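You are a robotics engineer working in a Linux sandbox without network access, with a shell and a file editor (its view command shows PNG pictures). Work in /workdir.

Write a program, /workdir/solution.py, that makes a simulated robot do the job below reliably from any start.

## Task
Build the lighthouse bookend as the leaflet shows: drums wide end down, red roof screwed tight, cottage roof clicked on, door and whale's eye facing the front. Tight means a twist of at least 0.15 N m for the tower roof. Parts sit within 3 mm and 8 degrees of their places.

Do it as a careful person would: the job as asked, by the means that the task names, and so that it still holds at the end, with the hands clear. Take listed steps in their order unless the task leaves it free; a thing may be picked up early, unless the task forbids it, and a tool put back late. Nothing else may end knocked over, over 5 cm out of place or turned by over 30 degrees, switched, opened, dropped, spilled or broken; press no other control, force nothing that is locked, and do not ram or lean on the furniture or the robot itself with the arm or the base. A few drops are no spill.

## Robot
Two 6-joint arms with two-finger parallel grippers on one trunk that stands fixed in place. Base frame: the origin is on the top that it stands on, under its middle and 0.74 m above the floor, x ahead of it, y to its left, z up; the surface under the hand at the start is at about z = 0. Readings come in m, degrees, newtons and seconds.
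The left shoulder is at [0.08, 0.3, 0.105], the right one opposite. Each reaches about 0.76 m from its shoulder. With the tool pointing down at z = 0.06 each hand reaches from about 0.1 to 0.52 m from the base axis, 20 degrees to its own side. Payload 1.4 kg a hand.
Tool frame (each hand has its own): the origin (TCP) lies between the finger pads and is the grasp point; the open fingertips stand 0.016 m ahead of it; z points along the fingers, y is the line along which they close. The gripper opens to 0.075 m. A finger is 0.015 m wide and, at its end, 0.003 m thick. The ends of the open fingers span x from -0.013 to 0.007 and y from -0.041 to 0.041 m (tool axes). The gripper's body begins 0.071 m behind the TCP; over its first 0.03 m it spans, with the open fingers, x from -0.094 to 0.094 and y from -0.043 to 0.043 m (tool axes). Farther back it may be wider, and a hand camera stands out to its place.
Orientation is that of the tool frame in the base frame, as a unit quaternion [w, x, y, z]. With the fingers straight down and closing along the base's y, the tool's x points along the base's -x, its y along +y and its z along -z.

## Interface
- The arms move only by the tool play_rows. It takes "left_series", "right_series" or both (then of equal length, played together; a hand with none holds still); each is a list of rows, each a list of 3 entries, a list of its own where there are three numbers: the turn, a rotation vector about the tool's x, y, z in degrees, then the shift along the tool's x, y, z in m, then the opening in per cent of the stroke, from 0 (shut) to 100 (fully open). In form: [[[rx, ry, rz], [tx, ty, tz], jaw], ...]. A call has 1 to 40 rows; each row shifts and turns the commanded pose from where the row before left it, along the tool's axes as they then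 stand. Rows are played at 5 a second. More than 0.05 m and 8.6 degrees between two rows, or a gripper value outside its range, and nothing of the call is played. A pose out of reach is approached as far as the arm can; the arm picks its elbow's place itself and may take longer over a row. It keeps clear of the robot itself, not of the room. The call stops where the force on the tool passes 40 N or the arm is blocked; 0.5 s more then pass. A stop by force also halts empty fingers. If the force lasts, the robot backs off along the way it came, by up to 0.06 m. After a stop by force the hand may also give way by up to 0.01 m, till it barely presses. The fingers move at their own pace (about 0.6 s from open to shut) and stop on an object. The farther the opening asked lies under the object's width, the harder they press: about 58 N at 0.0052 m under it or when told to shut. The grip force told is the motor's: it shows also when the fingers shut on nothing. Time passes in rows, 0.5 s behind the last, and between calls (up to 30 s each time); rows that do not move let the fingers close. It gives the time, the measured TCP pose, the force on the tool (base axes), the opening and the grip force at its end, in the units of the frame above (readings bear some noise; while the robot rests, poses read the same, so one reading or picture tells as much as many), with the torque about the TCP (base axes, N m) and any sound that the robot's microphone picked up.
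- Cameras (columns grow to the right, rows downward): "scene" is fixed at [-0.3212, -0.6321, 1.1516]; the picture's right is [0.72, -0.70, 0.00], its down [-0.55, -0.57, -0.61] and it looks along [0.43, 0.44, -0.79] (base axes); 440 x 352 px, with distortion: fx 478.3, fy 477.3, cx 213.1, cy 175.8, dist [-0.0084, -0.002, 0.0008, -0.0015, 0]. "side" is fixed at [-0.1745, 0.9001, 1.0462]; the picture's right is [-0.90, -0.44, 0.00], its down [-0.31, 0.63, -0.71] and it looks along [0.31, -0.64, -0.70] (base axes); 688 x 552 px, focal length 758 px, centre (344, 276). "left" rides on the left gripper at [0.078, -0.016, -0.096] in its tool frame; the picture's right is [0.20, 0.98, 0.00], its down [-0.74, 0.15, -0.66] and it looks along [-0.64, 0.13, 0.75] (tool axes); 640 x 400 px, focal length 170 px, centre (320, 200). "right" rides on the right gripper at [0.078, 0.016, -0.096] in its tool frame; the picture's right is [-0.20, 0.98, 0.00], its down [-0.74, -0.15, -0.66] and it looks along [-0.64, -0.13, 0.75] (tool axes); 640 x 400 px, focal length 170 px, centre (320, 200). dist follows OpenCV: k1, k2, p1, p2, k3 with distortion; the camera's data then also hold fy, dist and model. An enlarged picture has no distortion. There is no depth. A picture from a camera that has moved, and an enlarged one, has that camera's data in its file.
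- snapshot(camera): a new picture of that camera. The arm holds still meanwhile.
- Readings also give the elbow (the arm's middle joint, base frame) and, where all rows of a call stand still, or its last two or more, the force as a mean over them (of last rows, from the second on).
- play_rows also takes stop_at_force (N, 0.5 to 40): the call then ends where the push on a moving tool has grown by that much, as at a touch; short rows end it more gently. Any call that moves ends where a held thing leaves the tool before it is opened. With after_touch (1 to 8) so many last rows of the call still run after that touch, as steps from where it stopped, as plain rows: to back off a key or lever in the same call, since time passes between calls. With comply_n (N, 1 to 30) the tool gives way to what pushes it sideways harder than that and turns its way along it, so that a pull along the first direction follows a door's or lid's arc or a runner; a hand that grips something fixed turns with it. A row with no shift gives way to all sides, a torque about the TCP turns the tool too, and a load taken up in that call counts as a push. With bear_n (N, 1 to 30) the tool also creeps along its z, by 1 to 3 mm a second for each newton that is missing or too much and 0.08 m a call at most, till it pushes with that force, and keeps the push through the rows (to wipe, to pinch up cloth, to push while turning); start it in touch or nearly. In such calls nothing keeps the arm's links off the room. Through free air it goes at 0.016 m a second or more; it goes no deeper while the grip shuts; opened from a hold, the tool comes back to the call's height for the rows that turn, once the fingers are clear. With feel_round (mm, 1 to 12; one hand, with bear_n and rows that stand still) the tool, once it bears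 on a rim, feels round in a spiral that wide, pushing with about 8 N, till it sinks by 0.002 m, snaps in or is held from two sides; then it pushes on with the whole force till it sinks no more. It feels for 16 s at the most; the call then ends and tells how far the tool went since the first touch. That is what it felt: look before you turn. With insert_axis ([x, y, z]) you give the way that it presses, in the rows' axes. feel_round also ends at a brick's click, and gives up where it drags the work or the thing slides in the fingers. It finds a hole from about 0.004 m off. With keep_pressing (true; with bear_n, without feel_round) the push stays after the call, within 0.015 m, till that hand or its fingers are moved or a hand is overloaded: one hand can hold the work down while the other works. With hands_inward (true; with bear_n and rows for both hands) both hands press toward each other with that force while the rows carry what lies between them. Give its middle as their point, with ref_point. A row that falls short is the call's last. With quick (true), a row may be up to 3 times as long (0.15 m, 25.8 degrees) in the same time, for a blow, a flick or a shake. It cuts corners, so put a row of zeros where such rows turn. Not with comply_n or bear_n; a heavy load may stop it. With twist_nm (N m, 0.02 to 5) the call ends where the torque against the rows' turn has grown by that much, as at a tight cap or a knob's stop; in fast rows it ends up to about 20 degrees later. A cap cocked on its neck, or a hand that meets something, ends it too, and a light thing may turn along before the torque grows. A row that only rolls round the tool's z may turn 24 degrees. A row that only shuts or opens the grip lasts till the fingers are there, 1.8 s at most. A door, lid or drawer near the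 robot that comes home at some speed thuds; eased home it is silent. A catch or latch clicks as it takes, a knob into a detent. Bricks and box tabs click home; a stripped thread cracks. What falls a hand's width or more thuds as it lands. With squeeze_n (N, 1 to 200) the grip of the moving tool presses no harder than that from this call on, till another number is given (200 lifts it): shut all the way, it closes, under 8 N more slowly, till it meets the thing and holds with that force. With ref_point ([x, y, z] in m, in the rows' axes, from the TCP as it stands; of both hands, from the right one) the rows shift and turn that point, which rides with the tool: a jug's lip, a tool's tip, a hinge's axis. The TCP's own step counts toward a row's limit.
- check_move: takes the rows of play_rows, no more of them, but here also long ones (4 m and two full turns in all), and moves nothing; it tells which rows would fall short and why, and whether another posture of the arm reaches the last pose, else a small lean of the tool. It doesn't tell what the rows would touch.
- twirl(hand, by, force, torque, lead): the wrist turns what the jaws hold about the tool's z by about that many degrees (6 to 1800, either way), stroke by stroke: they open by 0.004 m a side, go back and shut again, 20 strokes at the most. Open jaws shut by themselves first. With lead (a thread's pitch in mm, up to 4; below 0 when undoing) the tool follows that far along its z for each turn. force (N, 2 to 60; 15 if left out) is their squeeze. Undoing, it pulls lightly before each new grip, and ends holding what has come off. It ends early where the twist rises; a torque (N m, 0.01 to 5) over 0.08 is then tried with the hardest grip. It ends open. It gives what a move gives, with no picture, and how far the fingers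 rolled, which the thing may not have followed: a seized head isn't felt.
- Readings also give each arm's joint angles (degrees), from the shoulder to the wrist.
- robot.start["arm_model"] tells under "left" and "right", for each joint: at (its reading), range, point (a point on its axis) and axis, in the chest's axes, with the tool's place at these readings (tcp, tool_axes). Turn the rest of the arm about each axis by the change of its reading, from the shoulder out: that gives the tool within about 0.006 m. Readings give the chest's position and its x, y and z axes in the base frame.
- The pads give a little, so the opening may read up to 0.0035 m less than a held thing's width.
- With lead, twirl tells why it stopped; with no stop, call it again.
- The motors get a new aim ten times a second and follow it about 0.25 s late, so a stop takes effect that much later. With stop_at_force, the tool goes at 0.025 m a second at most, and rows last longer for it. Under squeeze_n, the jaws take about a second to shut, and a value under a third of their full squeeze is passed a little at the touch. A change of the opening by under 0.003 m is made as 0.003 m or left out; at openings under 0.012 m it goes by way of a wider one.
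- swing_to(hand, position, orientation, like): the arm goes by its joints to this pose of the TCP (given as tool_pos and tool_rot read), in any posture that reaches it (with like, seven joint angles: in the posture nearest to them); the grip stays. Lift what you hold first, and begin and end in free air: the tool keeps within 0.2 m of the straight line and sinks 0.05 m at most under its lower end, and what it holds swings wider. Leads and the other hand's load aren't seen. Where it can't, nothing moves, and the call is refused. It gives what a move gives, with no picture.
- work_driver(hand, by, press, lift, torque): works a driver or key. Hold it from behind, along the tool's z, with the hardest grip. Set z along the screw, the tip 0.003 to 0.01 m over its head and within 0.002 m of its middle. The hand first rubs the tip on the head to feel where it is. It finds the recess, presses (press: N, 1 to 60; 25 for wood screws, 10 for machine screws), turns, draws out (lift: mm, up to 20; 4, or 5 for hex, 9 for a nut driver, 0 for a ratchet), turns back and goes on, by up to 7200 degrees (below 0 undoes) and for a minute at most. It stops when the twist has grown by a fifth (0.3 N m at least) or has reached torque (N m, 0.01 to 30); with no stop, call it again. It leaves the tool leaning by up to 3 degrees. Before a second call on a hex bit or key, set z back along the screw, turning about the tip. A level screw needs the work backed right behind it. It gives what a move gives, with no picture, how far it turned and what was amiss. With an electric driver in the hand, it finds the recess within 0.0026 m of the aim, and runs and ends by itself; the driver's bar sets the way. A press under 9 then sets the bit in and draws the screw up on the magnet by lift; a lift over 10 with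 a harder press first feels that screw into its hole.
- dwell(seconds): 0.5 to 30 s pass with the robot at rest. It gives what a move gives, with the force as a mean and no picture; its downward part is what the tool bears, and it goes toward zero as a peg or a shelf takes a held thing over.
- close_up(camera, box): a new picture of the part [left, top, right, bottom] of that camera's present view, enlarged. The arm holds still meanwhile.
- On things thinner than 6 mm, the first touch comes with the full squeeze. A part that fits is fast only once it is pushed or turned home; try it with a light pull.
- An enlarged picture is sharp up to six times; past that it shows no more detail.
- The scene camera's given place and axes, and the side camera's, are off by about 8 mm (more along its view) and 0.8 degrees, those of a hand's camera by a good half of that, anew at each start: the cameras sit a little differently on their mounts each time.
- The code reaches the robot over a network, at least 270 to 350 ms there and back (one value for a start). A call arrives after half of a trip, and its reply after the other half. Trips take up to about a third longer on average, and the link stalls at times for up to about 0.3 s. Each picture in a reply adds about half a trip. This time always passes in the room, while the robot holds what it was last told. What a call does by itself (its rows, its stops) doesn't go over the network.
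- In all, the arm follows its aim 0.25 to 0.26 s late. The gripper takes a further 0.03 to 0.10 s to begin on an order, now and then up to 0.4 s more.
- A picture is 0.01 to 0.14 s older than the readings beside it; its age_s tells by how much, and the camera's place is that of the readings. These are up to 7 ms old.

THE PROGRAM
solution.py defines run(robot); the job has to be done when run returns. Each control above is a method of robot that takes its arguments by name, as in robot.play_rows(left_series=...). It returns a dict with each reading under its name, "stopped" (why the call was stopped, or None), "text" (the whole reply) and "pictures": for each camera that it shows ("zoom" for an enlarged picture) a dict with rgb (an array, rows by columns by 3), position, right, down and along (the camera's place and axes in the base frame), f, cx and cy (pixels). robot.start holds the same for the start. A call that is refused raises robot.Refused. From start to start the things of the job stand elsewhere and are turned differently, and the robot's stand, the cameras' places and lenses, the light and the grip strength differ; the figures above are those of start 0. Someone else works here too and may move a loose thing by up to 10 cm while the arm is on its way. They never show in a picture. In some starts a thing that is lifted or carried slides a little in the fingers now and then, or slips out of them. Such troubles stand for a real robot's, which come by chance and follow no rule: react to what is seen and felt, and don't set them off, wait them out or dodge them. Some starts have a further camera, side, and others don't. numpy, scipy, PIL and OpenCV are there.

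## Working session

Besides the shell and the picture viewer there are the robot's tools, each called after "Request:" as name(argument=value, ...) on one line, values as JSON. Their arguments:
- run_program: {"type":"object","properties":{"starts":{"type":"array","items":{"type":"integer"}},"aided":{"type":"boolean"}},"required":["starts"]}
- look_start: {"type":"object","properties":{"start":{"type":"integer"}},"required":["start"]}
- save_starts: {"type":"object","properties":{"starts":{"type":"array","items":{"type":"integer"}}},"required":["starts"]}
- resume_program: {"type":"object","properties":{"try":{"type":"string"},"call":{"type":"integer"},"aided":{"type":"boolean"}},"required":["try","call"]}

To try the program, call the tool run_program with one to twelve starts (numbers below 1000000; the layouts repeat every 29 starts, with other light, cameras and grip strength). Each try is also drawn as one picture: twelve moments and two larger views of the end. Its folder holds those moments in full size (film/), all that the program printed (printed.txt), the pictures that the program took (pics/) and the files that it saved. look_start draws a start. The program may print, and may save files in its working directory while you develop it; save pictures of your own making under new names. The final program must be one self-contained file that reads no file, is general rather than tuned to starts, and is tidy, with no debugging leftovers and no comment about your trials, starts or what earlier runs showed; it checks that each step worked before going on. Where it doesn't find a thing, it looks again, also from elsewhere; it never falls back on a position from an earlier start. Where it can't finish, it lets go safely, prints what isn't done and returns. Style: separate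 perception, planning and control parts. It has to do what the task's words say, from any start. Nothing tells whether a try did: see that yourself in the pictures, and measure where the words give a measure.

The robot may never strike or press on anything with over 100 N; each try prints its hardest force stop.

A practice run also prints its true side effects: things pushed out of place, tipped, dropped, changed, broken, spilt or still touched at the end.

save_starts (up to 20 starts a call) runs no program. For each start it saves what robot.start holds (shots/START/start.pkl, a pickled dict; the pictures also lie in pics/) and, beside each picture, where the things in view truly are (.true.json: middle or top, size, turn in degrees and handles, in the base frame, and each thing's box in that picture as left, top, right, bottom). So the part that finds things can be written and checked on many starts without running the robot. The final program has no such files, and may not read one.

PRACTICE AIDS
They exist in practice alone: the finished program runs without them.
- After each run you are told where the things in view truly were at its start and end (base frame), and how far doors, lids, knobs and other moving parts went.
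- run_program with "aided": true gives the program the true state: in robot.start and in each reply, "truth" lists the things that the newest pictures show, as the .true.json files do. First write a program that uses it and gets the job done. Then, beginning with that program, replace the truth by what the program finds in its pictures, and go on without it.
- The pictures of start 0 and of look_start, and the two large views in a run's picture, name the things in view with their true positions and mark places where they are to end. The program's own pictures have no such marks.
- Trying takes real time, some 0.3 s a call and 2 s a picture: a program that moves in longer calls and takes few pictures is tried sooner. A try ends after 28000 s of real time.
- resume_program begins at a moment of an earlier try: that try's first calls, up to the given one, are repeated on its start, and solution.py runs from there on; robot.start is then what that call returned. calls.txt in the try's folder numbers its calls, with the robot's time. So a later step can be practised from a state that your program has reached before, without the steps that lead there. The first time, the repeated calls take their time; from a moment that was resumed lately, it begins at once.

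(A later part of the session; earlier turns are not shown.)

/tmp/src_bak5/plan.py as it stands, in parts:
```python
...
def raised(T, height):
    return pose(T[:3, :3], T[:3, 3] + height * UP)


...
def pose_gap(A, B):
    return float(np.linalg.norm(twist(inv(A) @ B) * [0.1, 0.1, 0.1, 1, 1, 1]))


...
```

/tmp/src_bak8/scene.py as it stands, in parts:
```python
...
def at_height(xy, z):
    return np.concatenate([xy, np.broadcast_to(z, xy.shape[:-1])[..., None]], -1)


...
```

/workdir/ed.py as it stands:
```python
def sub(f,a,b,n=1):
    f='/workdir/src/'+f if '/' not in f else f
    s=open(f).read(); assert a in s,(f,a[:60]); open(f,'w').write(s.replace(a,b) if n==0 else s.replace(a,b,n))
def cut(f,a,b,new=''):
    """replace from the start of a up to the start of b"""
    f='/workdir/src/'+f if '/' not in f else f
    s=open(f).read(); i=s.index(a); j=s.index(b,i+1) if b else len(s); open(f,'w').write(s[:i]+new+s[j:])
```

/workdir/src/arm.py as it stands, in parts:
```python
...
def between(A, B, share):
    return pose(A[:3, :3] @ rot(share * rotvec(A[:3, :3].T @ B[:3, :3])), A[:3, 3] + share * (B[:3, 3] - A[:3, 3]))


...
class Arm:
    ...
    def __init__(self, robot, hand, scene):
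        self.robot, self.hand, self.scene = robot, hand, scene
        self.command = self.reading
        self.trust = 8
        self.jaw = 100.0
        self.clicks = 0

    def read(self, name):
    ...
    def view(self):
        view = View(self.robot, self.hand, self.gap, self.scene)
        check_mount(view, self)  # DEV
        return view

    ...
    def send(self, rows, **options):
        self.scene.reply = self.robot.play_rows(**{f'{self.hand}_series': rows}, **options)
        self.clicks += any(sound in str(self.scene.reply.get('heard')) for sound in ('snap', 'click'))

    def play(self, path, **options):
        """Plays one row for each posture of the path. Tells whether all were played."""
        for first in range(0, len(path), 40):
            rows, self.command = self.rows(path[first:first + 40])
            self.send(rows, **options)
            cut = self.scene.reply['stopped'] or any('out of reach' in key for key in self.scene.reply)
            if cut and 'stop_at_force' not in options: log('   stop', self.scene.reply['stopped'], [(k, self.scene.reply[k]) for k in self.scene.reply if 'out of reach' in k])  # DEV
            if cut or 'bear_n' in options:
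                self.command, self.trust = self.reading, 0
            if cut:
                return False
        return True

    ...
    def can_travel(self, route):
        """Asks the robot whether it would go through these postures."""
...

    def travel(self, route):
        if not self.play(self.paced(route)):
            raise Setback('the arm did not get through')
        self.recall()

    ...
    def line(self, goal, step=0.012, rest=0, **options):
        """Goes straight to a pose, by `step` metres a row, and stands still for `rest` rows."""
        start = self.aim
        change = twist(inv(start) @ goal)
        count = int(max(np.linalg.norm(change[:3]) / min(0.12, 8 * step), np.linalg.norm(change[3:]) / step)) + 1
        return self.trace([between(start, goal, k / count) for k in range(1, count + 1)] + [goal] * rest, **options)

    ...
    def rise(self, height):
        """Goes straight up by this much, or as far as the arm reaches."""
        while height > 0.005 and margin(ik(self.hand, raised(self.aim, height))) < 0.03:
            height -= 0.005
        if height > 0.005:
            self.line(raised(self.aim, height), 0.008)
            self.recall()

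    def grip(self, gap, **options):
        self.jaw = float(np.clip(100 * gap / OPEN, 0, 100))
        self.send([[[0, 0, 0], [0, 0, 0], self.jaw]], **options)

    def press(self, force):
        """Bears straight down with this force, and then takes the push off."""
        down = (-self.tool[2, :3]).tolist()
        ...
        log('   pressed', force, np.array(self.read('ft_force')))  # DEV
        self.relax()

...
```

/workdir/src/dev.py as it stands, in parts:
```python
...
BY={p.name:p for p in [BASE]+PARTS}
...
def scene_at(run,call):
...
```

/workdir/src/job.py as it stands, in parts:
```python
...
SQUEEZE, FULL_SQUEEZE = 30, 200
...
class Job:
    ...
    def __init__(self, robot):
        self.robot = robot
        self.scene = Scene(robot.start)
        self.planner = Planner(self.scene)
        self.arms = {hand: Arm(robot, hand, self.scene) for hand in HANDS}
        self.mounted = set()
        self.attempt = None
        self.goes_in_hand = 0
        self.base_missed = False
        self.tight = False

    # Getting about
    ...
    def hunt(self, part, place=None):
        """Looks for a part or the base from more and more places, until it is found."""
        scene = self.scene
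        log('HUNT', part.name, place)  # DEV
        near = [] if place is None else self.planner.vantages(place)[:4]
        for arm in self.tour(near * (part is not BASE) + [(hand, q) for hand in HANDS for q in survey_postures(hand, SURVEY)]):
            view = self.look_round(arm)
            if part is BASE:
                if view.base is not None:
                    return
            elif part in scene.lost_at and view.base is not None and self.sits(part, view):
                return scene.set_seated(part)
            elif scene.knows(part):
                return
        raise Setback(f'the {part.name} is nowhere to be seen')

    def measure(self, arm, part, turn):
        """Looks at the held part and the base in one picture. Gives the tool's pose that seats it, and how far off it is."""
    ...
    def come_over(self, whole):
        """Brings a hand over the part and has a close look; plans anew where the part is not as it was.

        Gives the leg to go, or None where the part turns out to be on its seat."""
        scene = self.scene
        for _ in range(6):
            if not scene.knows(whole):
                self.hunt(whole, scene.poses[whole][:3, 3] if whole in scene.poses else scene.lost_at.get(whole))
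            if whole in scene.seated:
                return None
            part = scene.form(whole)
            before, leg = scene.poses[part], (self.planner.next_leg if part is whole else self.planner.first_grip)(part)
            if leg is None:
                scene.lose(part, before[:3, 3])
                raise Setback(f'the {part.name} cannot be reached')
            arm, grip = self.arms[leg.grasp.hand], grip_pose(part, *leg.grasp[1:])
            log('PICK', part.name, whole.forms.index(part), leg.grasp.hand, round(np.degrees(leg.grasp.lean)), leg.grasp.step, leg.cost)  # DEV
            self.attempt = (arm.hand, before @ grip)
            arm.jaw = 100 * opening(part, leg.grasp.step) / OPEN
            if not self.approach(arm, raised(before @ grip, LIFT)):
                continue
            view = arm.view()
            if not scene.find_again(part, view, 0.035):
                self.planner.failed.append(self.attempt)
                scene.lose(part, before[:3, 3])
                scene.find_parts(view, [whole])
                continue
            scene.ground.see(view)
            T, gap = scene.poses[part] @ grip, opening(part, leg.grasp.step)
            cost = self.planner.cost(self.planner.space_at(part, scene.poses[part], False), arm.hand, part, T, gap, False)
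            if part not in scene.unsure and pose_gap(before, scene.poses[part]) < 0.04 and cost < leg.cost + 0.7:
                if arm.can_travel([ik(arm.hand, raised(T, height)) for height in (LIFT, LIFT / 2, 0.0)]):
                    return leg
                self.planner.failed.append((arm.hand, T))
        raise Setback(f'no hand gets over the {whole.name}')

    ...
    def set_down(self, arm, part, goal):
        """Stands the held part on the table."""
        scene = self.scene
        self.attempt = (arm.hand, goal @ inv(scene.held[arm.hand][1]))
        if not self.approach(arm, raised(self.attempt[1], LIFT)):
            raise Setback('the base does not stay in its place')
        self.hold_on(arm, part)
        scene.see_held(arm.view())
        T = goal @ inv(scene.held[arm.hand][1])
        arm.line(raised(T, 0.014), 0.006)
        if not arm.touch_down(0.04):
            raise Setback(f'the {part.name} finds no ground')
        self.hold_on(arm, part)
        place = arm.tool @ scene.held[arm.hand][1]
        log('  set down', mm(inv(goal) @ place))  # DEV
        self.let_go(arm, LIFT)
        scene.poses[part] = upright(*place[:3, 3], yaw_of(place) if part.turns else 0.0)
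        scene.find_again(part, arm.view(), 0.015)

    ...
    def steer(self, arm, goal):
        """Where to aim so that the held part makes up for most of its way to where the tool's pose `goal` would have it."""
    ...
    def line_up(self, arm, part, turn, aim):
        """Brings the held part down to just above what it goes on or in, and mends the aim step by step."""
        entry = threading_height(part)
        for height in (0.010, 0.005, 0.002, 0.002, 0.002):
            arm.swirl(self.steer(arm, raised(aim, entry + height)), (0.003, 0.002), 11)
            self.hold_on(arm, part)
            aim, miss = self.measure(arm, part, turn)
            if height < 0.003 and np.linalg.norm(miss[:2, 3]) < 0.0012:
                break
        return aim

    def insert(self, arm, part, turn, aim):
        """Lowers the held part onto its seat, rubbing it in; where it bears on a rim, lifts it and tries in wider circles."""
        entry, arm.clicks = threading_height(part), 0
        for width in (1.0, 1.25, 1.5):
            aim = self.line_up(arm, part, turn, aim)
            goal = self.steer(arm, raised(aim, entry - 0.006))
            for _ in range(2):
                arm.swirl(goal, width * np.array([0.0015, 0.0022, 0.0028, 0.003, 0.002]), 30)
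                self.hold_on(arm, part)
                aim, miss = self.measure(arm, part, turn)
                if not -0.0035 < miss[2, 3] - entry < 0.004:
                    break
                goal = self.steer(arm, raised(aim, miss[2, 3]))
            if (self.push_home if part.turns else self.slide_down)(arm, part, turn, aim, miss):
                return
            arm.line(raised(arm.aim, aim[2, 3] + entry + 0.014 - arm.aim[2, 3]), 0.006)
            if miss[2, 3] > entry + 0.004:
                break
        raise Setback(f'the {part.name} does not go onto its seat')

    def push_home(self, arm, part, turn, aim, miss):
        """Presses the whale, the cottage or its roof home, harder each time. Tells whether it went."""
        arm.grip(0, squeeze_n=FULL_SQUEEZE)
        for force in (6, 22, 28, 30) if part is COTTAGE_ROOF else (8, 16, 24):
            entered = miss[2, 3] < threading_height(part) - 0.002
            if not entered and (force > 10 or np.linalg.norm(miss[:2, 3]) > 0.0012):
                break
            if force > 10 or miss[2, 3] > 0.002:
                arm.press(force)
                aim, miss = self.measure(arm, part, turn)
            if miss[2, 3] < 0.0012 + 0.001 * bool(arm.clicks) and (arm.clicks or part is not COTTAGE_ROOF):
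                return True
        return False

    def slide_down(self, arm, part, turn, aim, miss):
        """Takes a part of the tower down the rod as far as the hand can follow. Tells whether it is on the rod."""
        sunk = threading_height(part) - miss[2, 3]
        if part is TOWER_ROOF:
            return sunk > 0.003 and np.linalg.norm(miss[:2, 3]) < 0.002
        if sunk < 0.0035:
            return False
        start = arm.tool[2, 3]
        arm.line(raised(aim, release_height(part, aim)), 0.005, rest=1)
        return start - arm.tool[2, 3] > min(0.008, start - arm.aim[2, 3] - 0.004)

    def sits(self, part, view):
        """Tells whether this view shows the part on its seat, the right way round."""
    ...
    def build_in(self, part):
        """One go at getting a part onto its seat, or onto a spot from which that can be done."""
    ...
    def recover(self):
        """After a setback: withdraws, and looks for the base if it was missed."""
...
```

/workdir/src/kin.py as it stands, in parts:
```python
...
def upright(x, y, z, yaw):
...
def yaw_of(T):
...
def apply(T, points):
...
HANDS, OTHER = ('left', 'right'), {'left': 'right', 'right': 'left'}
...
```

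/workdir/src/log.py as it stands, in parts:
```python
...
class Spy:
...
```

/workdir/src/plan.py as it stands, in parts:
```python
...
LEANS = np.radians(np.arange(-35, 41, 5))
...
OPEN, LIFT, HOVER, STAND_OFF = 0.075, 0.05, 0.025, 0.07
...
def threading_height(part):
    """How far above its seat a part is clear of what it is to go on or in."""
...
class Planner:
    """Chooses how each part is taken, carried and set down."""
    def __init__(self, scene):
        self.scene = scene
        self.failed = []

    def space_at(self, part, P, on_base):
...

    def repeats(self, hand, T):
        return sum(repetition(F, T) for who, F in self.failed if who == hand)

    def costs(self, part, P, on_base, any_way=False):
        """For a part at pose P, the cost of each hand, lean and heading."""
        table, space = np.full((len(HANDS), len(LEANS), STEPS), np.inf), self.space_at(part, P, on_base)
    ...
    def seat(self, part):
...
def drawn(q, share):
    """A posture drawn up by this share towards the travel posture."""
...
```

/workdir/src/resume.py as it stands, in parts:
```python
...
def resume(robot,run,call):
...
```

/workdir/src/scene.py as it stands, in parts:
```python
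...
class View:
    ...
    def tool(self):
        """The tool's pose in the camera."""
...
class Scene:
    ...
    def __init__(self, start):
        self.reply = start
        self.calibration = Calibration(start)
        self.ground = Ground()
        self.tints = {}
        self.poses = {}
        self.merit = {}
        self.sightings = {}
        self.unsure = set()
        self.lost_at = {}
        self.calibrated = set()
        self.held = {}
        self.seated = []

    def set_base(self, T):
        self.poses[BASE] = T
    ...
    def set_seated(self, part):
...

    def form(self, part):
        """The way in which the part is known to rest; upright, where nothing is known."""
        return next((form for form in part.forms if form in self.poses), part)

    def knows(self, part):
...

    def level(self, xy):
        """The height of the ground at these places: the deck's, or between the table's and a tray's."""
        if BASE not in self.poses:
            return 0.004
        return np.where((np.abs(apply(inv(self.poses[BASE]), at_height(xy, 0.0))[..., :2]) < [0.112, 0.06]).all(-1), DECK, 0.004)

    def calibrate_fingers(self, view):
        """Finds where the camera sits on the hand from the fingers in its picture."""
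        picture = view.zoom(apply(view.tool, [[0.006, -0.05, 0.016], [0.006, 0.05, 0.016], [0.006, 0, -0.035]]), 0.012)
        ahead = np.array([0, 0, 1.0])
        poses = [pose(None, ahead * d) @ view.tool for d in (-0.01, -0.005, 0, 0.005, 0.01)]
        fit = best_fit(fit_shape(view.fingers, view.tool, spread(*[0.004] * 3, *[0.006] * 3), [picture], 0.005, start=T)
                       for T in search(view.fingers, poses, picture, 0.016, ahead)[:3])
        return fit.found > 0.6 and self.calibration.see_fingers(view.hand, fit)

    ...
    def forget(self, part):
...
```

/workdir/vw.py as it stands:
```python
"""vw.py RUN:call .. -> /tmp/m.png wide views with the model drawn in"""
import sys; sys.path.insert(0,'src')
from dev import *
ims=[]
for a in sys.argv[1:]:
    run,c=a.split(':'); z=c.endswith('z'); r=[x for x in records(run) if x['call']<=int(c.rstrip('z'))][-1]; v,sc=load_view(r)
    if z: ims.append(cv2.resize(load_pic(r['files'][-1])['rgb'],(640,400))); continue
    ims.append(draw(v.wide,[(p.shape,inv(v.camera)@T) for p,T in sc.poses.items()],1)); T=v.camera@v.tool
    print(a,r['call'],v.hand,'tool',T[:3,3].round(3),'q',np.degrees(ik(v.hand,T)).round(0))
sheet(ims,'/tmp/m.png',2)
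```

```bash
cd /workdir && grep -n "PICK cottage roof" runs/039_start23/log.txt; W=125 ./lg 039_start23 190 330 | grep -v "look\|PUT" | head -60
```

```text
68: 194  268.4 PICK cottage roof right 15 18 0.85
 190 263.9 near cottage 0.83 0.62 [0.7 -0.2 -0.2 deg | 0.2 0.7 -0.3 mm]
 190 263.9 aim 0.92 [0.6 -0.4 -0.5 deg | 0.7 1.2 -0.0 mm] entry 11 T [0.386, 0.029, 0.041] -4.0
 194 268.4 near cottage 0.95 0.72 [0.7 0.1 -0.5 deg | 0.7 1.1 -0.2 mm]
 194 268.4 SEAT cottage 0.90 0.95 [0.7 0.1 -0.5 deg | 0.7 1.1 -0.2 mm] true [0.386, 0.029, 0.041] -4.0
 194 268.4 PICK cottage roof right 15 18 0.85
 209 286.3 at part 0.30 [-0.2 0.0 0.4 deg | -0.2 0.1 -0.2 mm] [-1.1 0.6 1. ]
 210 288.5 gripped 49.60 26.90 [-0.1 0.1 0.4 deg | 0.6 -0.7 1.5 mm]
 213 290.7 near cottage roof 1.00 1.00 [-1.1 0.6 -1.0 deg | -0.9 -0.2 0.1 mm]
 221 303.1 near cottage roof 0.76 0.99 [-0.3 0.1 -0.3 deg | -0.1 -0.1 -0.0 mm]
 221 303.1 aim 0.85 [0.3 -0.7 -0.5 deg | -1.1 0.2 36.0 mm] entry 6 T [0.384, 0.028, 0.097] -4.0
 225 309.3 near cottage roof 0.88 1.00 [0.2 -0.2 0.1 deg | 0.1 0.1 0.0 mm]
 225 309.3 aim 0.80 [-0.5 0.5 -0.2 deg | -0.1 -0.6 11.3 mm] entry 6 T [0.385, 0.028, 0.072] -4.0
 228 314.0 near cottage roof 0.92 1.00 [-0.0 -0.1 0.1 deg | -0.0 0.0 0.0 mm]
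 228 314.0 aim 0.79 [-0.2 0.2 0.1 deg | 0.5 -0.4 9.7 mm] entry 6 T [0.386, 0.028, 0.071] -3.0
 231 318.8 near cottage roof 0.93 1.00 [0.2 -0.1 0.0 deg | -0.0 0.0 -0.0 mm]
 231 318.8 aim 0.80 [-0.5 0.5 -0.1 deg | -0.7 -1.2 7.5 mm] entry 6 T [0.384, 0.027, 0.069] -4.0
 234 323.2 near cottage roof 0.92 1.00 [-0.1 0.0 -0.0 deg | -0.0 0.1 0.0 mm]
 234 323.2 aim 0.81 [-0.3 0.4 -0.0 deg | -0.3 0.7 8.2 mm] entry 6 T [0.385, 0.029, 0.069] -3.0
 237 331.5 near cottage roof 0.98 1.00 [-0.1 -0.0 0.0 deg | 0.0 -0.1 0.1 mm]
 237 331.5 aim 0.79 [0.2 0.3 -0.0 deg | 0.6 0.9 3.0 mm] entry 6 T [0.386, 0.029, 0.064] -3.0
 240 339.9 near cottage roof 0.98 1.00 [0.0 0.0 -0.0 deg | -0.0 0.0 0.0 mm]
 240 339.9 aim 0.92 [0.1 0.2 -0.0 deg | -0.3 0.2 2.0 mm] entry 6 T [0.385, 0.028, 0.063] -3.0
 242 344.1 pressed 6 [4.6 4.4 5.6]
 245 345.3 near cottage roof 0.97 1.00 [-0.0 -0.0 0.1 deg | -0.0 0.0 0.0 mm]
 245 345.3 aim 0.96 [0.6 -0.1 0.0 deg | -0.4 0.2 3.4 mm] entry 6 T [0.385, 0.028, 0.064] -3.0
 246 349.6 pressed 22 [ 0.7 -0.2 17.7]
 249 350.7 near cottage roof 0.99 1.00 [0.5 0.0 -0.1 deg | -0.0 0.1 -0.1 mm]
 249 350.7 aim 0.96 [1.9 -1.7 -0.2 deg | -0.0 0.7 1.9 mm] entry 6 T [0.385, 0.028, 0.063] -4.0
 250 355.4 pressed 28 [-2.4 -2.8 23. ]
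 253 356.7 near cottage roof 0.98 1.00 [3.8 -0.3 -0.4 deg | -0.1 0.6 0.5 mm]
 253 356.7 aim 0.92 [0.9 -3.3 -1.1 deg | 0.1 0.6 2.3 mm] entry 6 T [0.385, 0.029, 0.063] -4.0
 254 361.6 pressed 30 [-2.8 -5. 23.3]
 257 362.7 near cottage roof 1.00 0.99 [3.6 -0.7 0.1 deg | 0.1 0.7 0.5 mm]
 257 362.7 aim 0.82 [0.7 -4.0 -2.1 deg | 0.6 1.1 2.6 mm] entry 6 T [0.385, 0.029, 0.063] -5.0
 262 370.6 near cottage roof 0.86 1.00 [1.5 -0.3 0.7 deg | 0.2 0.4 -0.0 mm]
 262 370.6 aim 0.91 [-9.2 1.6 0.5 deg | -0.8 -0.1 19.0 mm] entry 6 T [0.385, 0.03, 0.08] -3.0
 266 377.4 near cottage roof 1.00 1.00 [-1.2 0.1 -0.3 deg | -0.1 -0.3 0.1 mm]
 266 377.4 aim 0.92 [0.5 -0.0 0.1 deg | -0.9 -0.8 10.1 mm] entry 6 T [0.384, 0.027, 0.071] -3.0
 269 381.7 near cottage roof 0.94 1.00 [-0.1 0.1 -0.0 deg | -0.0 -0.0 -0.0 mm]
 269 381.7 aim 0.91 [-0.1 0.0 0.1 deg | 0.4 0.7 11.1 mm] entry 6 T [0.385, 0.029, 0.072] -3.0
 272 389.9 near cottage roof 1.00 0.99 [0.0 0.1 -0.2 deg | -0.1 -0.1 -0.0 mm]
 272 389.9 aim 0.79 [-0.1 -0.6 -0.2 deg | 0.8 1.3 1.3 mm] entry 6 T [0.386, 0.029, 0.062] -3.0
 274 395.2 pressed 22 [-0.3 -2. 17.3]
 277 396.2 near cottage roof 1.00 1.00 [0.4 -0.2 0.2 deg | 0.1 0.2 0.1 mm]
 277 396.2 aim 0.97 [1.4 -1.4 -0.4 deg | -0.1 0.4 2.2 mm] entry 6 T [0.385, 0.028, 0.063] -4.0
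 278 400.8 pressed 28 [-3.8 -5.3 21.7]
 281 402.0 near cottage roof 0.99 1.00 [3.9 -0.2 -0.1 deg | 0.0 0.7 0.5 mm]
 281 402.0 aim 0.90 [0.7 -2.1 -1.3 deg | 0.2 0.9 2.0 mm] entry 6 T [0.385, 0.029, 0.063] -5.0
 282 406.9 pressed 30 [-5.7 -9.2 24.2]
 285 408.1 near cottage roof 0.99 0.99 [3.7 -0.0 -0.3 deg | -0.0 0.8 0.6 mm]
 285 408.1 aim 0.72 [0.4 -2.9 -2.6 deg | 0.8 1.2 2.3 mm] entry 6 T [0.386, 0.029, 0.063] -6.0
 290 416.8 near cottage roof 0.87 1.00 [1.0 -0.3 0.8 deg | 0.3 0.5 0.1 mm]
 290 416.8 aim 0.92 [-9.7 0.9 1.1 deg | -0.2 -0.4 18.1 mm] entry 6 T [0.385, 0.03, 0.079] -3.0
 294 423.2 near cottage roof 0.77 1.00 [1.3 0.1 -0.2 deg | -0.1 -0.1 -0.2 mm]
 294 423.2 aim 0.91 [-2.1 -0.2 0.2 deg | -1.5 -0.9 11.6 mm] entry 6 T [0.384, 0.028, 0.073] -4.0
 297 428.0 near cottage roof 0.90 1.00 [-2.3 0.2 -0.5 deg | -0.2 -0.4 0.2 mm]
 297 428.0 aim 0.93 [1.3 -0.2 -0.2 deg | -0.3 1.5 8.0 mm] entry 6 T [0.385, 0.029, 0.069] -3.0
 300 432.7 near cottage roof 0.84 1.00 [0.1 -0.0 0.0 deg | 0.0 0.0 0.0 mm]
 300 432.7 aim 0.90 [-0.6 -0.2 -0.1 deg | 0.9 -0.3 10.6 mm] entry 6 T [0.386, 0.028, 0.072] -3.0
 303 441.4 near cottage roof 0.96 1.00 [-0.0 -0.0 0.0 deg | 0.0 -0.0 0.0 mm]
```

```bash
cd /workdir && cat src/kin.py src/calib.py; cat > /tmp/t5.py <<'E'
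import sys; sys.path.insert(0,'src')
from dev import *
sc=scene_at('044_start69',334); p=BY['rock disc']; pl=Planner(sc); print(sc.poses[p][:3,3])
t=pl.costs(p,sc.poses[p],False)
for h in (0,1):
    print(HANDS[h]); print('    ',' '.join('%4d'%s for s in range(24)))
    for l in range(len(LEANS)):
        if np.isfinite(t[h,l]).any(): print('%4d'%round(np.degrees(LEANS[l])),' '.join('%4.1f'%v if v<99 else '   .' for v in t[h,l]))
E
python /tmp/t5.py; python vw.py 044_start69:330 044_start69:334z 044_start69:381z 044_start69:389
```

```text
import numpy as np
from scipy.spatial.transform import Rotation

UP = np.array([0.0, 0.0, 1.0])


def unit(v):
    v = np.asarray(v, float)
    return v / np.linalg.norm(v, axis=-1, keepdims=True)


def rot(vector):
    return Rotation.from_rotvec(vector).as_matrix()


def rotvec(R):
    return Rotation.from_matrix(R).as_rotvec()


def rot_x(angle):
    c, s = np.cos(angle), np.sin(angle)
    return np.array([[1.0, 0, 0], [0, c, -s], [0, s, c]])


def rot_y(angle):
    c, s = np.cos(angle), np.sin(angle)
    return np.array([[c, 0, s], [0, 1.0, 0], [-s, 0, c]])


def rot_z(angle):
    c, s = np.cos(angle), np.sin(angle)
    return np.array([[c, -s, 0], [s, c, 0], [0, 0, 1.0]])


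def pose(R=None, p=(0, 0, 0)):
    T = np.eye(4)
    if R is not None:
        T[:3, :3] = R
    T[:3, 3] = p
    return T


def upright(x, y, z, yaw):
    return pose(rot_z(yaw), [x, y, z])


def yaw_of(T):
    return float(np.arctan2(T[1, 0], T[0, 0]))


def moved(T, by):
    return pose(T[:3, :3], T[:3, 3] + by)


def raised(T, height):
    return moved(T, height * UP)


def backed(T, distance):
    return moved(T, -distance * T[:3, 2])


def at_height(xy, z):
    return np.concatenate([xy, np.broadcast_to(z, xy.shape[:-1])[..., None]], -1)


def inv(T):
    return pose(T[:3, :3].T, -T[:3, :3].T @ T[:3, 3])


def apply(T, points):
    return np.asarray(points) @ T[:3, :3].T + T[:3, 3]


def twist(T):
    """A pose as six numbers: its turn and its shift."""
    return np.concatenate([rotvec(T[:3, :3]), T[:3, 3]])


def nudge(T, change):
    return T @ pose(rot(change[:3]), change[3:])


def pose_gap(A, B):
    """How far two poses are apart, a radian counting as 0.1 m."""
    return float(np.linalg.norm(twist(inv(A) @ B) * [0.1, 0.1, 0.1, 1, 1, 1]))


def adjoint(T):
    """Carries a small motion (turn, shift) from the frame T into the frame that T is given in."""
    R, p = T[:3, :3], T[:3, 3]
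    return np.block([[R, np.zeros((3, 3))], [np.cross(p, R.T).T, R]])


# A posture is six angles: turntable, shoulder, elbow, wrist pitch, wrist yaw and roll.
HANDS, OTHER = ('left', 'right'), {'left': 'right', 'right': 'left'}
ROOT = {'left': np.array([0.06, 0.3, 0.105]), 'right': np.array([0.06, -0.3, 0.105])}
SHOULDER, UPPER_ARM, FOREARM, WRIST, TOOL = np.array([[0.02, 0, 0], [0, 0, 0.264], [0.245, 0, 0.06], [0.074, 0, 0],
                                                      [0.1663, 0, -0.044]])
TOOL_AXES = rot_y(np.pi / 2)
STRAIGHT = -np.arctan2(FOREARM[0], FOREARM[2])
LOWEST = np.array([*np.radians([-148, -88]), STRAIGHT, *np.radians([-88, -88, -118])])
HIGHEST = np.radians([148, 118, 85, 88, 88, 118])


def tool_rot(heading, lean):
    """Fingers down, leaning by `lean` towards `heading`, the camera on the far side from it."""
    return rot_z(heading) @ rot_y(np.pi - lean)


def chain(hand, q):
    """The places of the shoulder, the elbow and the two wrist joints, and the tool's pose."""
    R, places = np.eye(3), [ROOT[hand]]
    for turn, angle, link in zip((rot_z, rot_y, rot_y, rot_y), q, (SHOULDER, UPPER_ARM, FOREARM, WRIST)):
        R = R @ turn(angle)
        places.append(places[-1] + R @ link)
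    R = R @ rot_z(q[4]) @ rot_x(q[5])
    return places[1:], pose(R @ TOOL_AXES, places[-1] + R @ TOOL)


def fk(hand, q):
    return chain(hand, q)[1]


def ik(hand, T):
    """The posture for a pose of the tool. Out of reach, its elbow is bent back beyond straight."""
    R = T[:3, :3] @ TOOL_AXES.T
    x, y, z = T[:3, 3] - R @ TOOL - ROOT[hand]
    azimuth = np.arctan2(y, x)
    M = rot_z(-azimuth) @ R
    pitch = np.arctan2(-M[2, 0], M[0, 0])
    out, up = np.hypot(x, y) - SHOULDER[0] - WRIST[0] * np.cos(pitch), z + WRIST[0] * np.sin(pitch)
    upper, fore = UPPER_ARM[2], np.hypot(FOREARM[0], FOREARM[2])
    cosine = (out ** 2 + up ** 2 - upper ** 2 - fore ** 2) / (2 * upper * fore)
    bend = np.arccos(max(cosine, -1)) if cosine <= 1 else -np.arccosh(cosine)
    shoulder = np.arctan2(out, up) - np.arctan2(fore * np.sin(bend), upper + fore * np.cos(bend))
    return np.array([azimuth, shoulder, bend + STRAIGHT, pitch - shoulder - bend - STRAIGHT,
                     np.arcsin(np.clip(M[1, 0], -1, 1)), np.arctan2(-M[1, 2], M[1, 1])])


def margin(q):
    """How far a posture is from the nearest joint limit."""
    return float(np.minimum(q - LOWEST, HIGHEST - q).min())


def reading_of(reply, hand):
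    """The tool's pose as a reply of the robot tells it."""
    return pose(Rotation.from_quat(np.roll(reply[f'{hand}_tool_rot'], -1)).as_matrix(), reply[f'{hand}_tool_pos'])


def camera_of(picture):
    """The pose of a picture's camera as the robot tells it."""
    return pose(Rotation.from_matrix(np.array([picture['right'], picture['down'], picture['along']]).T).as_matrix(), picture['position'])
from vis import *


def sag(q):
    """How far the joints give under the arm's weight without showing it."""
    return np.array([0, 0.011 * np.sin(q[1]), 0, 0, 0, 0])


class Calibration:
    """A Kalman filter over each arm's errors (joint offsets, a shift, the camera's mount) and the place of the base.

    The readings are true to a few millimetres in the middle of the work space, so most of the shift follows from the offsets.
    """

    OWN = {'left': slice(0, 15), 'right': slice(15, 30)}
    MIDDLE = ik('left', pose(tool_rot(0, 0), [0.34, 0.3, 0.06]))
    SLACK = spread(*[0.0055] * 3, *[0.002] * 3)

    def __init__(self, start):
        arm = [0.02, 0.02, 0.025, 0.05, 0.035, 0.04] + [0.0035] * 3 + [0.006] * 3 + [0.005] * 3
        self.state, self.covariance = np.zeros(33), spread(*arm, *arm, 1.0, 1.0, 1.0)
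        self.mounts = {hand: inv(reading_of(start, hand)) @ camera_of(start['pictures'][hand]) for hand in HANDS}

    def errors(self, hand, state=None):
        offsets, shift, mount = np.split((self.state if state is None else state)[self.OWN[hand]], [6, 9])
        return offsets, shift + (fk(hand, self.MIDDLE) - fk(hand, self.MIDDLE + offsets))[:3, 3], mount

    def posture(self, hand, reading, state=None):
        """The true posture in which the tool's pose reads so."""
        offsets, shift, _ = self.errors(hand, state)
        q = ik(hand, moved(reading, shift)) + offsets
        return q + sag(q)

    def readings(self, hand, postures):
        """What the tool's pose reads in these true postures."""
        offsets, shift, _ = self.errors(hand)
        return [moved(fk(hand, q - sag(q) - offsets), -shift) for q in postures]

    def mount(self, hand, state=None):
        return nudge(self.mounts[hand], self.errors(hand, state)[2])

    def camera(self, hand, reading, state=None):
        return fk(hand, self.posture(hand, reading, state)) @ self.mount(hand, state)

    def base(self, state=None):
        x, y, yaw = (self.state if state is None else state)[30:]
        return upright(x, y, 0.0, yaw)

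    def put_base(self, T):
        """Forgets the base's place, and takes it to be roughly this."""
        self.state[30:] = T[0, 3], T[1, 3], yaw_of(T)
        self.covariance[30:], self.covariance[:, 30:] = 0.0, 0.0
        self.covariance[30:, 30:] = spread(0.1, 0.1, 0.8)

    def slope(self, predict, state):
        here = inv(predict(state))
        return np.array([twist(here @ predict(state + 1e-5 * e)) / 1e-5 for e in np.eye(len(state))]).T

    def doubt(self, hand, reading):
        """Covariance of the camera's pose, in its own axes."""
        H = self.slope(lambda state: self.camera(hand, reading, state), self.state)
        return H @ self.covariance @ H.T + self.SLACK

    def absorb(self, predict, fit, slack):
        """Takes in one fitted pose, unless it is at odds with the rest. Tells whether it did."""
        carry = adjoint(inv(fit.T))
        noise = np.linalg.inv(fit.information / 4 + np.eye(6)) + carry @ slack @ carry.T
        state = self.state
        for _ in range(3):
            H = self.slope(predict, state)
            surprise = twist(inv(predict(state)) @ fit.T) + H @ (state - self.state)
            weight = np.linalg.inv(H @ self.covariance @ H.T + noise)
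            gain = self.covariance @ H.T @ weight
            state = self.state + gain @ surprise
        if surprise @ weight @ surprise > 45:
            return False
        self.state, self.covariance = state, self.covariance - gain @ H @ self.covariance
        self.covariance = (self.covariance + self.covariance.T) / 2
        return True

    def see_base(self, hand, reading, fit):
        return self.absorb(lambda state: inv(self.camera(hand, reading, state)) @ self.base(state), fit, self.SLACK)

    def see_fingers(self, hand, fit):
        return self.absorb(lambda state: inv(self.mount(hand, state)), fit, spread(*[0.002] * 3, *[0.0007] * 3))
[0.17 0.31 0.  ]
left
        0    1    2    3    4    5    6    7    8    9   10   11   12   13   14   15   16   17   18   19   20   21   22   23
 -35    .    .    .    .    .  8.7  9.7    .    .    .    .    .    .    .    .    .    .    .    .  6.6 10.1    .    . 10.5
 -30 10.8 12.5  9.3  9.6 11.1  7.3    .    .    .    .    .    .    .    .    .    .    .    .    .  5.7  7.8    .    .    .
 -25    .    .  7.8  6.5  7.3  7.3    .    .    .    .    .    .    .    .    .    .    .    .    .  4.6  6.1    .    .    .
 -20    .    .  7.0  5.1  5.7  7.2    .    .    .    .    .    .    .    .    .    .    .    .    .  4.7  5.5    .    .    .
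 -15    .    .  7.3  4.9  5.7  7.7    .    .    .    .    .    .    .    .    .    .    .    .    .    .  5.1    .    .    .
 -10    .    .  8.1  5.0  6.3    .    .    .    .    .    .    .    .    .    .    .    .    .    .    .  5.6    .    .    .
  -5    .    .    .  5.0  6.9    .    .    .    .    .    .    .    .    .    .    .    .    .    .    .  6.5    .    .    .
   0    .    .    .  5.5  7.6    .    .    .    .    .    .    .    .    .    .    .    .  4.0    .    .    .    .    .    .
   5    .    .    .  6.5    .    .    .  4.9    .    .    .    .    .    .    .    .    .  4.2    .    .    .    .    .    .
  10    .    .    .  7.9    .    .    .  4.4    .    .    .    .    .    .    .    .    .    .    .    .    .    .    .    .
  15    .    .    .    .    .    .    .  4.6    .    .    .    .    .    .    .    .    .    .    .    .    .    .    .    .
  20    .    .    .    .    .    .    .    .    .    .    .    .    .    .    .    .    .    .  4.6    .    .    .    .    .
  25    .    .    .    .    .    .    .    .    .    .    .    .    .    .    .    .    .    .  4.7    .    .    .    .    .
right
        0    1    2    3    4    5    6    7    8    9   10   11   12   13   14   15   16   17   18   19   20   21   22   23
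044_start69:330 329 left tool [0.17 0.31 0.07] q [ 23.  -8.  40.  76.  -7. -21.]
044_start69:389 389 left tool [0.17 0.31 0.07] q [ 30. -11.  45.  74. -10. -28.]
```

View /tmp/m.png

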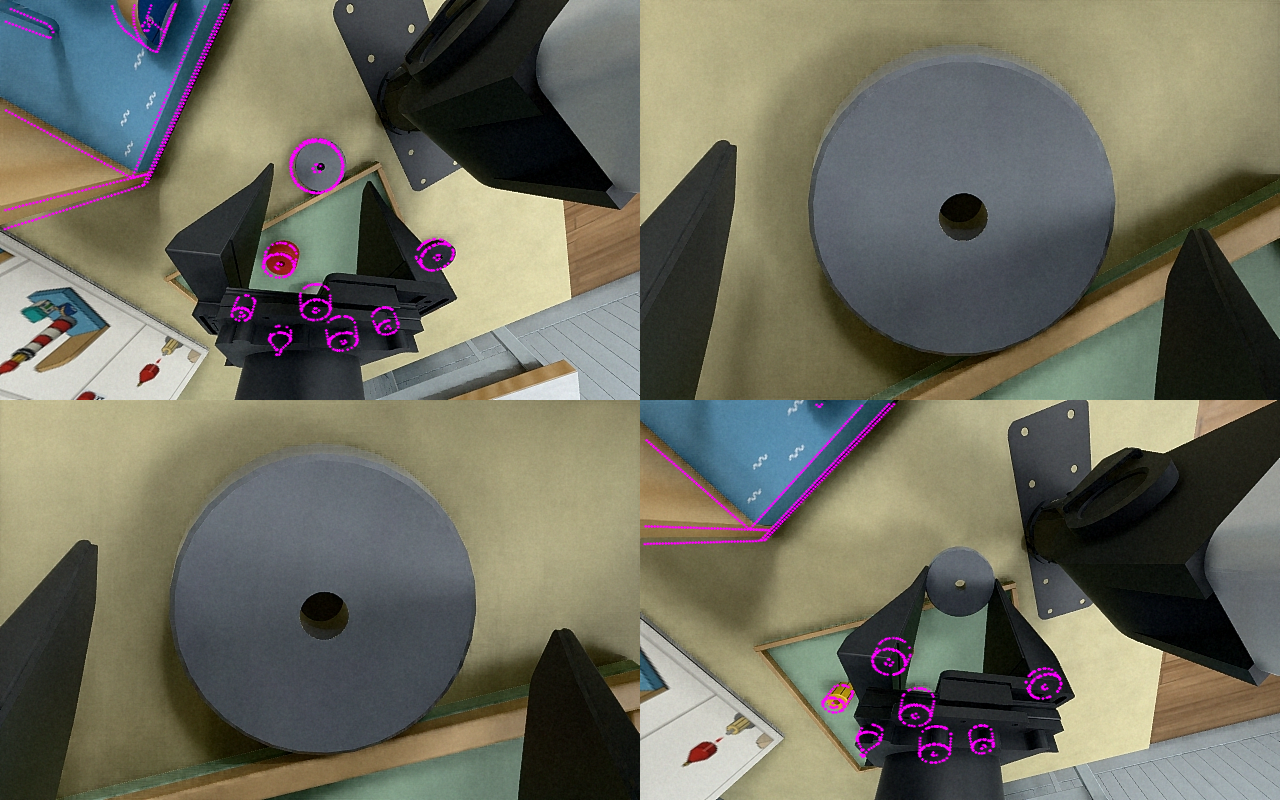

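```bash
cd /workdir && python - <<'E'
from ed import *
sub('plan.py',"        self.failed = []\n","        self.failed, self.barred = [], []\n")
sub('plan.py','''    def repeats(self, hand, T):
''','''    def repeats(self, hand, T):
        """A cost for trying again what has failed; inf for a pose that the robot has refused."""
        if any(who == hand and pose_gap(B, T) < 0.012 for who, B in self.barred):
            return np.inf
''')
sub('arm.py','''    def travel(self, route):''','''    def can_reach(self, T):
        """Asks the robot whether it would come down to this pose from above."""
        postures = [ik(self.hand, raised(T, height)) for height in (LIFT, LIFT / 2, 0.0)]
        return self.can_travel([drawn(self.joints, 1.0), drawn(postures[0], 1.0), *postures])

    def travel(self, route):''')
sub('job.py',"""        for _ in range(6):
            if not scene.knows(whole):""","""        for _ in range(10):
            if not scene.knows(whole):""")
sub('job.py',"""            self.attempt = (arm.hand, before @ grip)
            arm.jaw""","""            if not arm.can_reach(before @ grip):
                self.planner.barred.append((arm.hand, before @ grip))
                continue
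            self.attempt = (arm.hand, before @ grip)
            arm.jaw""")
sub('job.py',"""                if arm.can_travel([ik(arm.hand, raised(T, height)) for height in (LIFT, LIFT / 2, 0.0)]):
                    return leg
                self.planner.failed.append((arm.hand, T))
""","""                if arm.can_reach(T):
                    return leg
""")
cut('scene.py','    def level','    def calibrate_fingers','''    def level(self, xy):
        """The height of the ground at these places: the cottage's top, the deck, or between the table and a tray's floor."""
        if BASE not in self.poses:
            return 0.004
        local = apply(inv(self.poses[BASE]), at_height(xy, 0.0))[..., :2]
        on_cottage = (np.abs(local - PEGS) < 0.012).all(-1) & (COTTAGE in self.seated)
        return np.select([on_cottage, (np.abs(local) < [0.112, 0.06]).all(-1)], [COTTAGE_ROOF.seat[2, 3], DECK], 0.004)

''')
sub('job.py',"""            elif part in scene.lost_at and view.base is not None and self.sits(part, view):
                return scene.set_seated(part)
""","""            elif part in scene.lost_at and view.base is not None and self.sits(part, view):
                loose = part is COTTAGE_ROOF and not self.clicked
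                return scene.set_place(part, self.planner.seat(part)) if loose else scene.set_seated(part)
""")
sub('scene.py','''    def form(self, part):''','''    def set_place(self, part, T):
        self.forget(self.form(part.whole))
        self.poses[part] = upright(*T[:3, 3], yaw_of(T) if part.turns else 0.0)

    def form(self, part):''')
sub('job.py',"        scene.poses[part] = upright(*place[:3, 3], yaw_of(place) if part.turns else 0.0)\n","        scene.set_place(part, place)\n")
sub('job.py',"        self.tight = False\n","        self.clicked = self.tight = False\n")
cut('job.py','    def push_home','    def slide_down','''    def push_home(self, arm, part, turn, aim, miss):
        """Presses the whale, the cottage or its roof home, harder each time. Tells whether it went.

        The wrist gives under a hard push, so the next one starts with the part leaning as far the other way."""
        arm.grip(0, squeeze_n=FULL_SQUEEZE)
        for force in (6, 22, 28, 30) if part is COTTAGE_ROOF else (8, 16, 24):
            entered = miss[2, 3] < threading_height(part) - 0.002
            if not entered and (force > 10 or np.linalg.norm(miss[:2, 3]) > 0.0012):
                break
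            if force > 22:
                arm.line(self.steer(arm, between(arm.tool, raised(aim, miss[2, 3]), 2.0)), 0.002, rest=1)
            if force > 10 or miss[2, 3] > 0.002:
                arm.press(force)
                self.clicked |= part is COTTAGE_ROOF and arm.clicks > 0
                aim, miss = self.measure(arm, part, turn)
            if miss[2, 3] < 0.0012 + 0.001 * bool(arm.clicks) and (arm.clicks or part is not COTTAGE_ROOF):
                return True
        return False

''')
E
cat h_ins.py; grep -n "play_rows" runs/039_start23/calls.txt | sed -n 1,3p | cut -c1-200;  awk '$1>=236 && $1<=242' runs/039_start23/calls.txt | cut -c1-100;  awk '$1>=246 && $1<=253' runs/044_start63/calls.txt | cut -c1-100
```

```text
import sys; sys.path.insert(0,'/workdir/src')
from job import *
from resume import resume
import os,time
def run(robot):
    robot=Spy(robot); job=resume(robot,*CASE); sc=job.scene; hand=next(iter(sc.held)); arm=job.arms[hand]; part=sc.held[hand][0]
    entry=threading_height(part); turn=yaw_of(inv(job.planner.seat(part))@arm.tool@sc.held[hand][1])
    turn=round(turn/np.pi)*np.pi if part.turns else turn
    rs=np.random.RandomState(1)
    log('lean',np.degrees(np.arccos(-arm.tool[2,2])),np.degrees(arm.joints))
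    def look():
        aim,miss=job.measure(arm,part,turn)
        return aim,miss,job.planner.seat(part)[:3,:3]@miss[:3,3]-entry*UP
    def swirl(shift,radii,rows,down):
        k=np.arange(rows+1); start=arm.aim
        share=np.minimum((k+1)/down,1); r=np.interp(k,np.linspace(0,rows,len(radii)),radii)
        arm.trace([moved(start,shift*[1,1,share[i]]+r[i]*rot_z(0.4*np.pi*i)[:,0]) for i in k])
    for name,over,radii,rows in VARIANTS:
      for trial in range(N):
        aim,miss,off=look()
        arm.line(moved(raised(aim,entry+0.025),[*rs.randn(2)*0.003,0]),0.008,rest=1)
        aim,miss,off=look()
        arm.line(raised(aim,entry+0.012),0.005); tr=[]
        swirl(-0.004*UP,[0.003,0.002,0],11,4)
        for h in (0.004,0.002):
            aim,miss,off=look(); tr.append(off)
            swirl(h*UP-off*[0.8,0.8,1],[0.003,0.002,0],11,4)
        aim,miss,off=look(); tr.append(off)
        shift=-over*UP-off*[0.7,0.7,1]
        for k in range(4):
            swirl(shift,radii,rows,12)
            aim,miss,off=look(); tr.append(off)
            if off[2]<-0.001: break
            shift=-off*[0.7,0.7,0]-0.0007*UP
        log('TRIAL',name,*['(%.1f %.1f %.1f)'%tuple(t*1e3) for t in tr],'F%.0f'%arm.read('ft_force')[2])
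        arm.line(raised(arm.aim,0.02),0.004)
N=4
VARIANTS=[('A',0.004,[0.002,0.0035,0.0025,0.0015,0],24),('B',0.0055,[0.0015,0.002,0.0025,0.003,0.002,0],30)]
1:1 2.1 s play_rows
2:2 5.5 s play_rows
3:3 7.9 s play_rows
236 331.9 s snapshot
237 332.3 s close_up
238 339.9 s play_rows
239 340.2 s snapshot
240 340.6 s close_up
241 342.1 s play_rows
242 344.1 s play_rows
246 348.7 s close_up
247 352.5 s play_rows
248 352.8 s snapshot
249 353.3 s close_up
250 360.9 s play_rows
251 361.2 s snapshot
252 361.8 s close_up
253 363.3 s play_rows
```

```bash
cd /workdir && cat runs/03*/log.txt runs/04*/log.txt | grep HEARD | awk '{$1="";$2="";print}' | sort | uniq -c; for d in runs/03[179]* runs/044*; do echo -n "$(grep -c 'HEARD snap' $d/log.txt) "; done; python - <<'E'
from ed import *
sub('arm.py',"        self.clicks = 0\n","")
sub('arm.py',"        self.clicks += any(","        self.scene.clicked |= any(")
sub('scene.py',"        self.seated = []\n","        self.seated = []\n        self.clicked = False\n")
sub('job.py',"        self.clicked = self.tight = False\n","        self.tight = False\n")
sub('job.py',"and not self.clicked","and not scene.clicked")
sub('job.py',"                self.clicked |= part is COTTAGE_ROOF and arm.clicks > 0\n","")
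sub('job.py',"            if miss[2, 3] < 0.0012 + 0.001 * bool(arm.clicks) and (arm.clicks or part is not COTTAGE_ROOF):","            if (self.scene.clicked and miss[2, 3] < 0.0022) if part is COTTAGE_ROOF else miss[2, 3] < 0.0012:")
sub('job.py',"        entry, arm.clicks = threading_height(part), 0\n","        entry = threading_height(part)\n")
cut('arm.py',"        self.scene.clicked |=","    def play","""        if self.scene.held.get(self.hand, [None])[0] is COTTAGE_ROOF:
            self.scene.clicked |= any(sound in str(self.scene.reply.get('heard')) for sound in ('snap', 'click'))

""")
E
cat > h_push.py <<'E'
import sys; sys.path.insert(0,'/workdir/src')
from job import *
from resume import resume
def run(robot):
    robot=Spy(robot); job=resume(robot,*CASE); sc=job.scene; hand=next(iter(sc.held)); arm=job.arms[hand]; part=sc.held[hand][0]; job.mounted=set(HANDS)
    turn=yaw_of(inv(job.planner.seat(part))@arm.tool@sc.held[hand][1]); turn=round(turn/np.pi)*np.pi
    if not DROP:
        print(job.push_home(arm,part,turn,*job.measure(arm,part,turn))); return
    arm.grip(arm.gap+0.011); arm.rise(0.03); arm.grip(0); job.recover()
    for k in range(4):
        if part not in sc.seated:
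            try: job.build_in(part)
            except Setback as why: print(why); job.recover()
    print(sc.clicked,len(sc.seated))
E
cp h_push.py solution.py; echo "CASE,DROP=('039_start23',240),0" >> solution.py
```

```text
     23   HEARD snap
      3   HEARD thud
1 0 1 1 1 1 1 1 1 1 1 1 1 1 1 1 1 1 1 0 1 1 1 1 1 
```

Request:
resume_program(try="039_start23", call=240, aided=true)

```text
start 23: the program ran to its end; ended at 361 s after 16 calls; force stops 0; side effects: bookend roof is still touched; picture: runs/045_start23/film.png
truly, at the start (base frame, m): bookend base middle [0.318, 0.007, 0.083], turned -4.0 degrees; rock disc middle [0.135, 0.151, 0.007], turned 65.0 degrees; large red drum middle [0.328, 0.435, 0.018], turned -91.0 degrees; large white drum middle [0.314, 0.36, 0.018], turned -125.0 degrees; small red drum middle [0.325, 0.265, 0.016], turned -91.0 degrees; small white drum middle [0.259, 0.431, 0.016], turned 9.0 degrees; gallery disc middle [0.211, 0.368, 0.012], turned 25.0 degrees; lantern drum middle [0.406, 0.303, 0.016], turned -168.0 degrees; toy cottage middle [0.228, -0.2, 0.023], turned 86.0 degrees; toy whale middle [0.234, -0.309, 0.027], turned -92.0 degrees; tower roof middle [0.404, 0.397, 0.022], turned -10.0 degrees; cottage roof middle [0.349, -0.196, 0.017], turned -92.0 degrees; tower tray middle [0.326, 0.35, 0.006], turned -91.0 degrees; island tray middle [0.317, -0.255, 0.01], turned -92.0 degrees; lighthouse bookend leaflet middle [0.608, 0.036, 0.133], turned -90.0 degrees
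truly, at the end (base frame, m): bookend base middle [0.318, 0.007, 0.083], turned -4.0 degrees; rock disc middle [0.135, 0.151, 0.007], turned 65.0 degrees; large red drum middle [0.328, 0.435, 0.018], turned -91.0 degrees; large white drum middle [0.314, 0.36, 0.018], turned -125.0 degrees; small red drum middle [0.325, 0.265, 0.016], turned -91.0 degrees; small white drum middle [0.259, 0.431, 0.016], turned 9.0 degrees; gallery disc middle [0.211, 0.368, 0.012], turned 25.0 degrees; lantern drum middle [0.406, 0.303, 0.016], turned -168.0 degrees; toy cottage middle [0.385, 0.028, 0.041], turned -4.0 degrees; toy whale middle [0.358, -0.034, 0.031], turned -4.0 degrees; tower roof middle [0.404, 0.397, 0.022], turned -10.0 degrees; cottage roof middle [0.385, 0.028, 0.061], turned -4.0 degrees; lighthouse bookend leaflet middle [0.608, 0.036, 0.133], turned -90.0 degrees; island tray middle [0.316, -0.255, 0.01], turned -92.0 degrees; tower tray middle [0.326, 0.35, 0.006], turned -91.0 degrees
True
```

```bash
cd /workdir && W=120 ./lg 045_start23; cp h_push.py solution.py; echo "CASE,DROP=('044_start63',252),0" >> solution.py
```

```text
 2 0.0 near cottage roof 0.97 1.00 [-0.0 0.1 -0.1 deg | -0.1 -0.1 -0.0 mm]
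 2 0.0 aim 0.97 [0.0 0.2 -0.1 deg | -0.3 0.3 2.1 mm] entry 6 T [0.385, 0.028, 0.063] -3.0
 4 345.6 pressed 6 [3.9 5.6 5.1]
 7 346.7 near cottage roof 0.97 1.00 [-0.0 0.1 -0.1 deg | -0.0 -0.0 0.0 mm]
 7 346.7 aim 0.94 [0.4 -0.1 -0.1 deg | -0.4 0.4 2.7 mm] entry 6 T [0.385, 0.028, 0.064] -3.0
 8 350.9 pressed 22 [ 0.9 0.3 17.1]
 11 352.1 near cottage roof 0.98 1.00 [0.3 -0.0 0.1 deg | 0.0 0.1 -0.0 mm]
 11 352.1 aim 0.96 [1.9 -1.6 -0.3 deg | -0.2 0.6 2.3 mm] entry 6 T [0.385, 0.028, 0.063] -4.0
 13 358.9 HEARD snap
 13 358.9 pressed 28 [-0.3 -1.9 21.2]
 16 360.1 near cottage roof 0.97 1.00 [-0.1 -0.0 -0.0 deg | -0.0 -0.0 0.0 mm]
 16 360.1 aim 0.94 [1.0 -0.3 -0.3 deg | 0.0 0.8 0.2 mm] entry 6 T [0.385, 0.028, 0.061] -4.0
```

Request:
resume_program(try="044_start63", call=252, aided=true)

```text
start 63: the program ran to its end; ended at 379 s after 12 calls; force stops 0; side effects: bookend roof is still touched; picture: runs/046_start63/film.png
truly, at the start (base frame, m): bookend base middle [0.255, 0.0, 0.083], turned 10.0 degrees; rock disc middle [0.289, -0.136, 0.007], turned 12.0 degrees; large red drum middle [0.338, 0.345, 0.018], turned -86.0 degrees; large white drum middle [0.344, 0.26, 0.018], turned -86.0 degrees; small red drum middle [0.359, 0.185, 0.016], turned -68.0 degrees; small white drum middle [0.248, 0.338, 0.016], turned -86.0 degrees; gallery disc middle [0.617, 0.184, 0.006], turned -170.0 degrees; lantern drum middle [0.437, 0.223, 0.016], turned -86.0 degrees; toy cottage middle [0.204, -0.254, 0.023], turned -22.0 degrees; toy whale middle [0.206, -0.384, 0.027], turned -89.0 degrees; tower roof middle [0.431, 0.309, 0.022], turned -86.0 degrees; cottage roof middle [0.318, -0.239, 0.017], turned -134.0 degrees; tower tray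 middle [0.344, 0.26, 0.006], turned -86.0 degrees; island tray middle [0.285, -0.325, 0.01], turned -89.0 degrees; lighthouse bookend leaflet middle [0.624, -0.097, 0.133], turned -89.0 degrees
truly, at the end (base frame, m): bookend base middle [0.255, 0.0, 0.083], turned 10.0 degrees; large red drum middle [0.338, 0.345, 0.018], turned -86.0 degrees; large white drum middle [0.344, 0.26, 0.018], turned -86.0 degrees; small red drum middle [0.359, 0.185, 0.016], turned -68.0 degrees; small white drum middle [0.248, 0.338, 0.016], turned -86.0 degrees; gallery disc middle [0.617, 0.184, 0.006], turned -170.0 degrees; lantern drum middle [0.437, 0.223, 0.016], turned -86.0 degrees; toy cottage middle [0.315, 0.036, 0.041], turned 10.0 degrees; toy whale middle [0.303, -0.031, 0.031], turned 10.0 degrees; tower roof middle [0.431, 0.309, 0.022], turned -86.0 degrees; cottage roof middle [0.315, 0.036, 0.061], turned 9.0 degrees; tower tray middle [0.344, 0.26, 0.006], turned -86.0 degrees; lighthouse bookend leaflet middle [0.624, -0.097, 0.133], turned -89.0 degrees; island tray middle [0.285, -0.325, 0.01], turned -89.0 degrees
True
```

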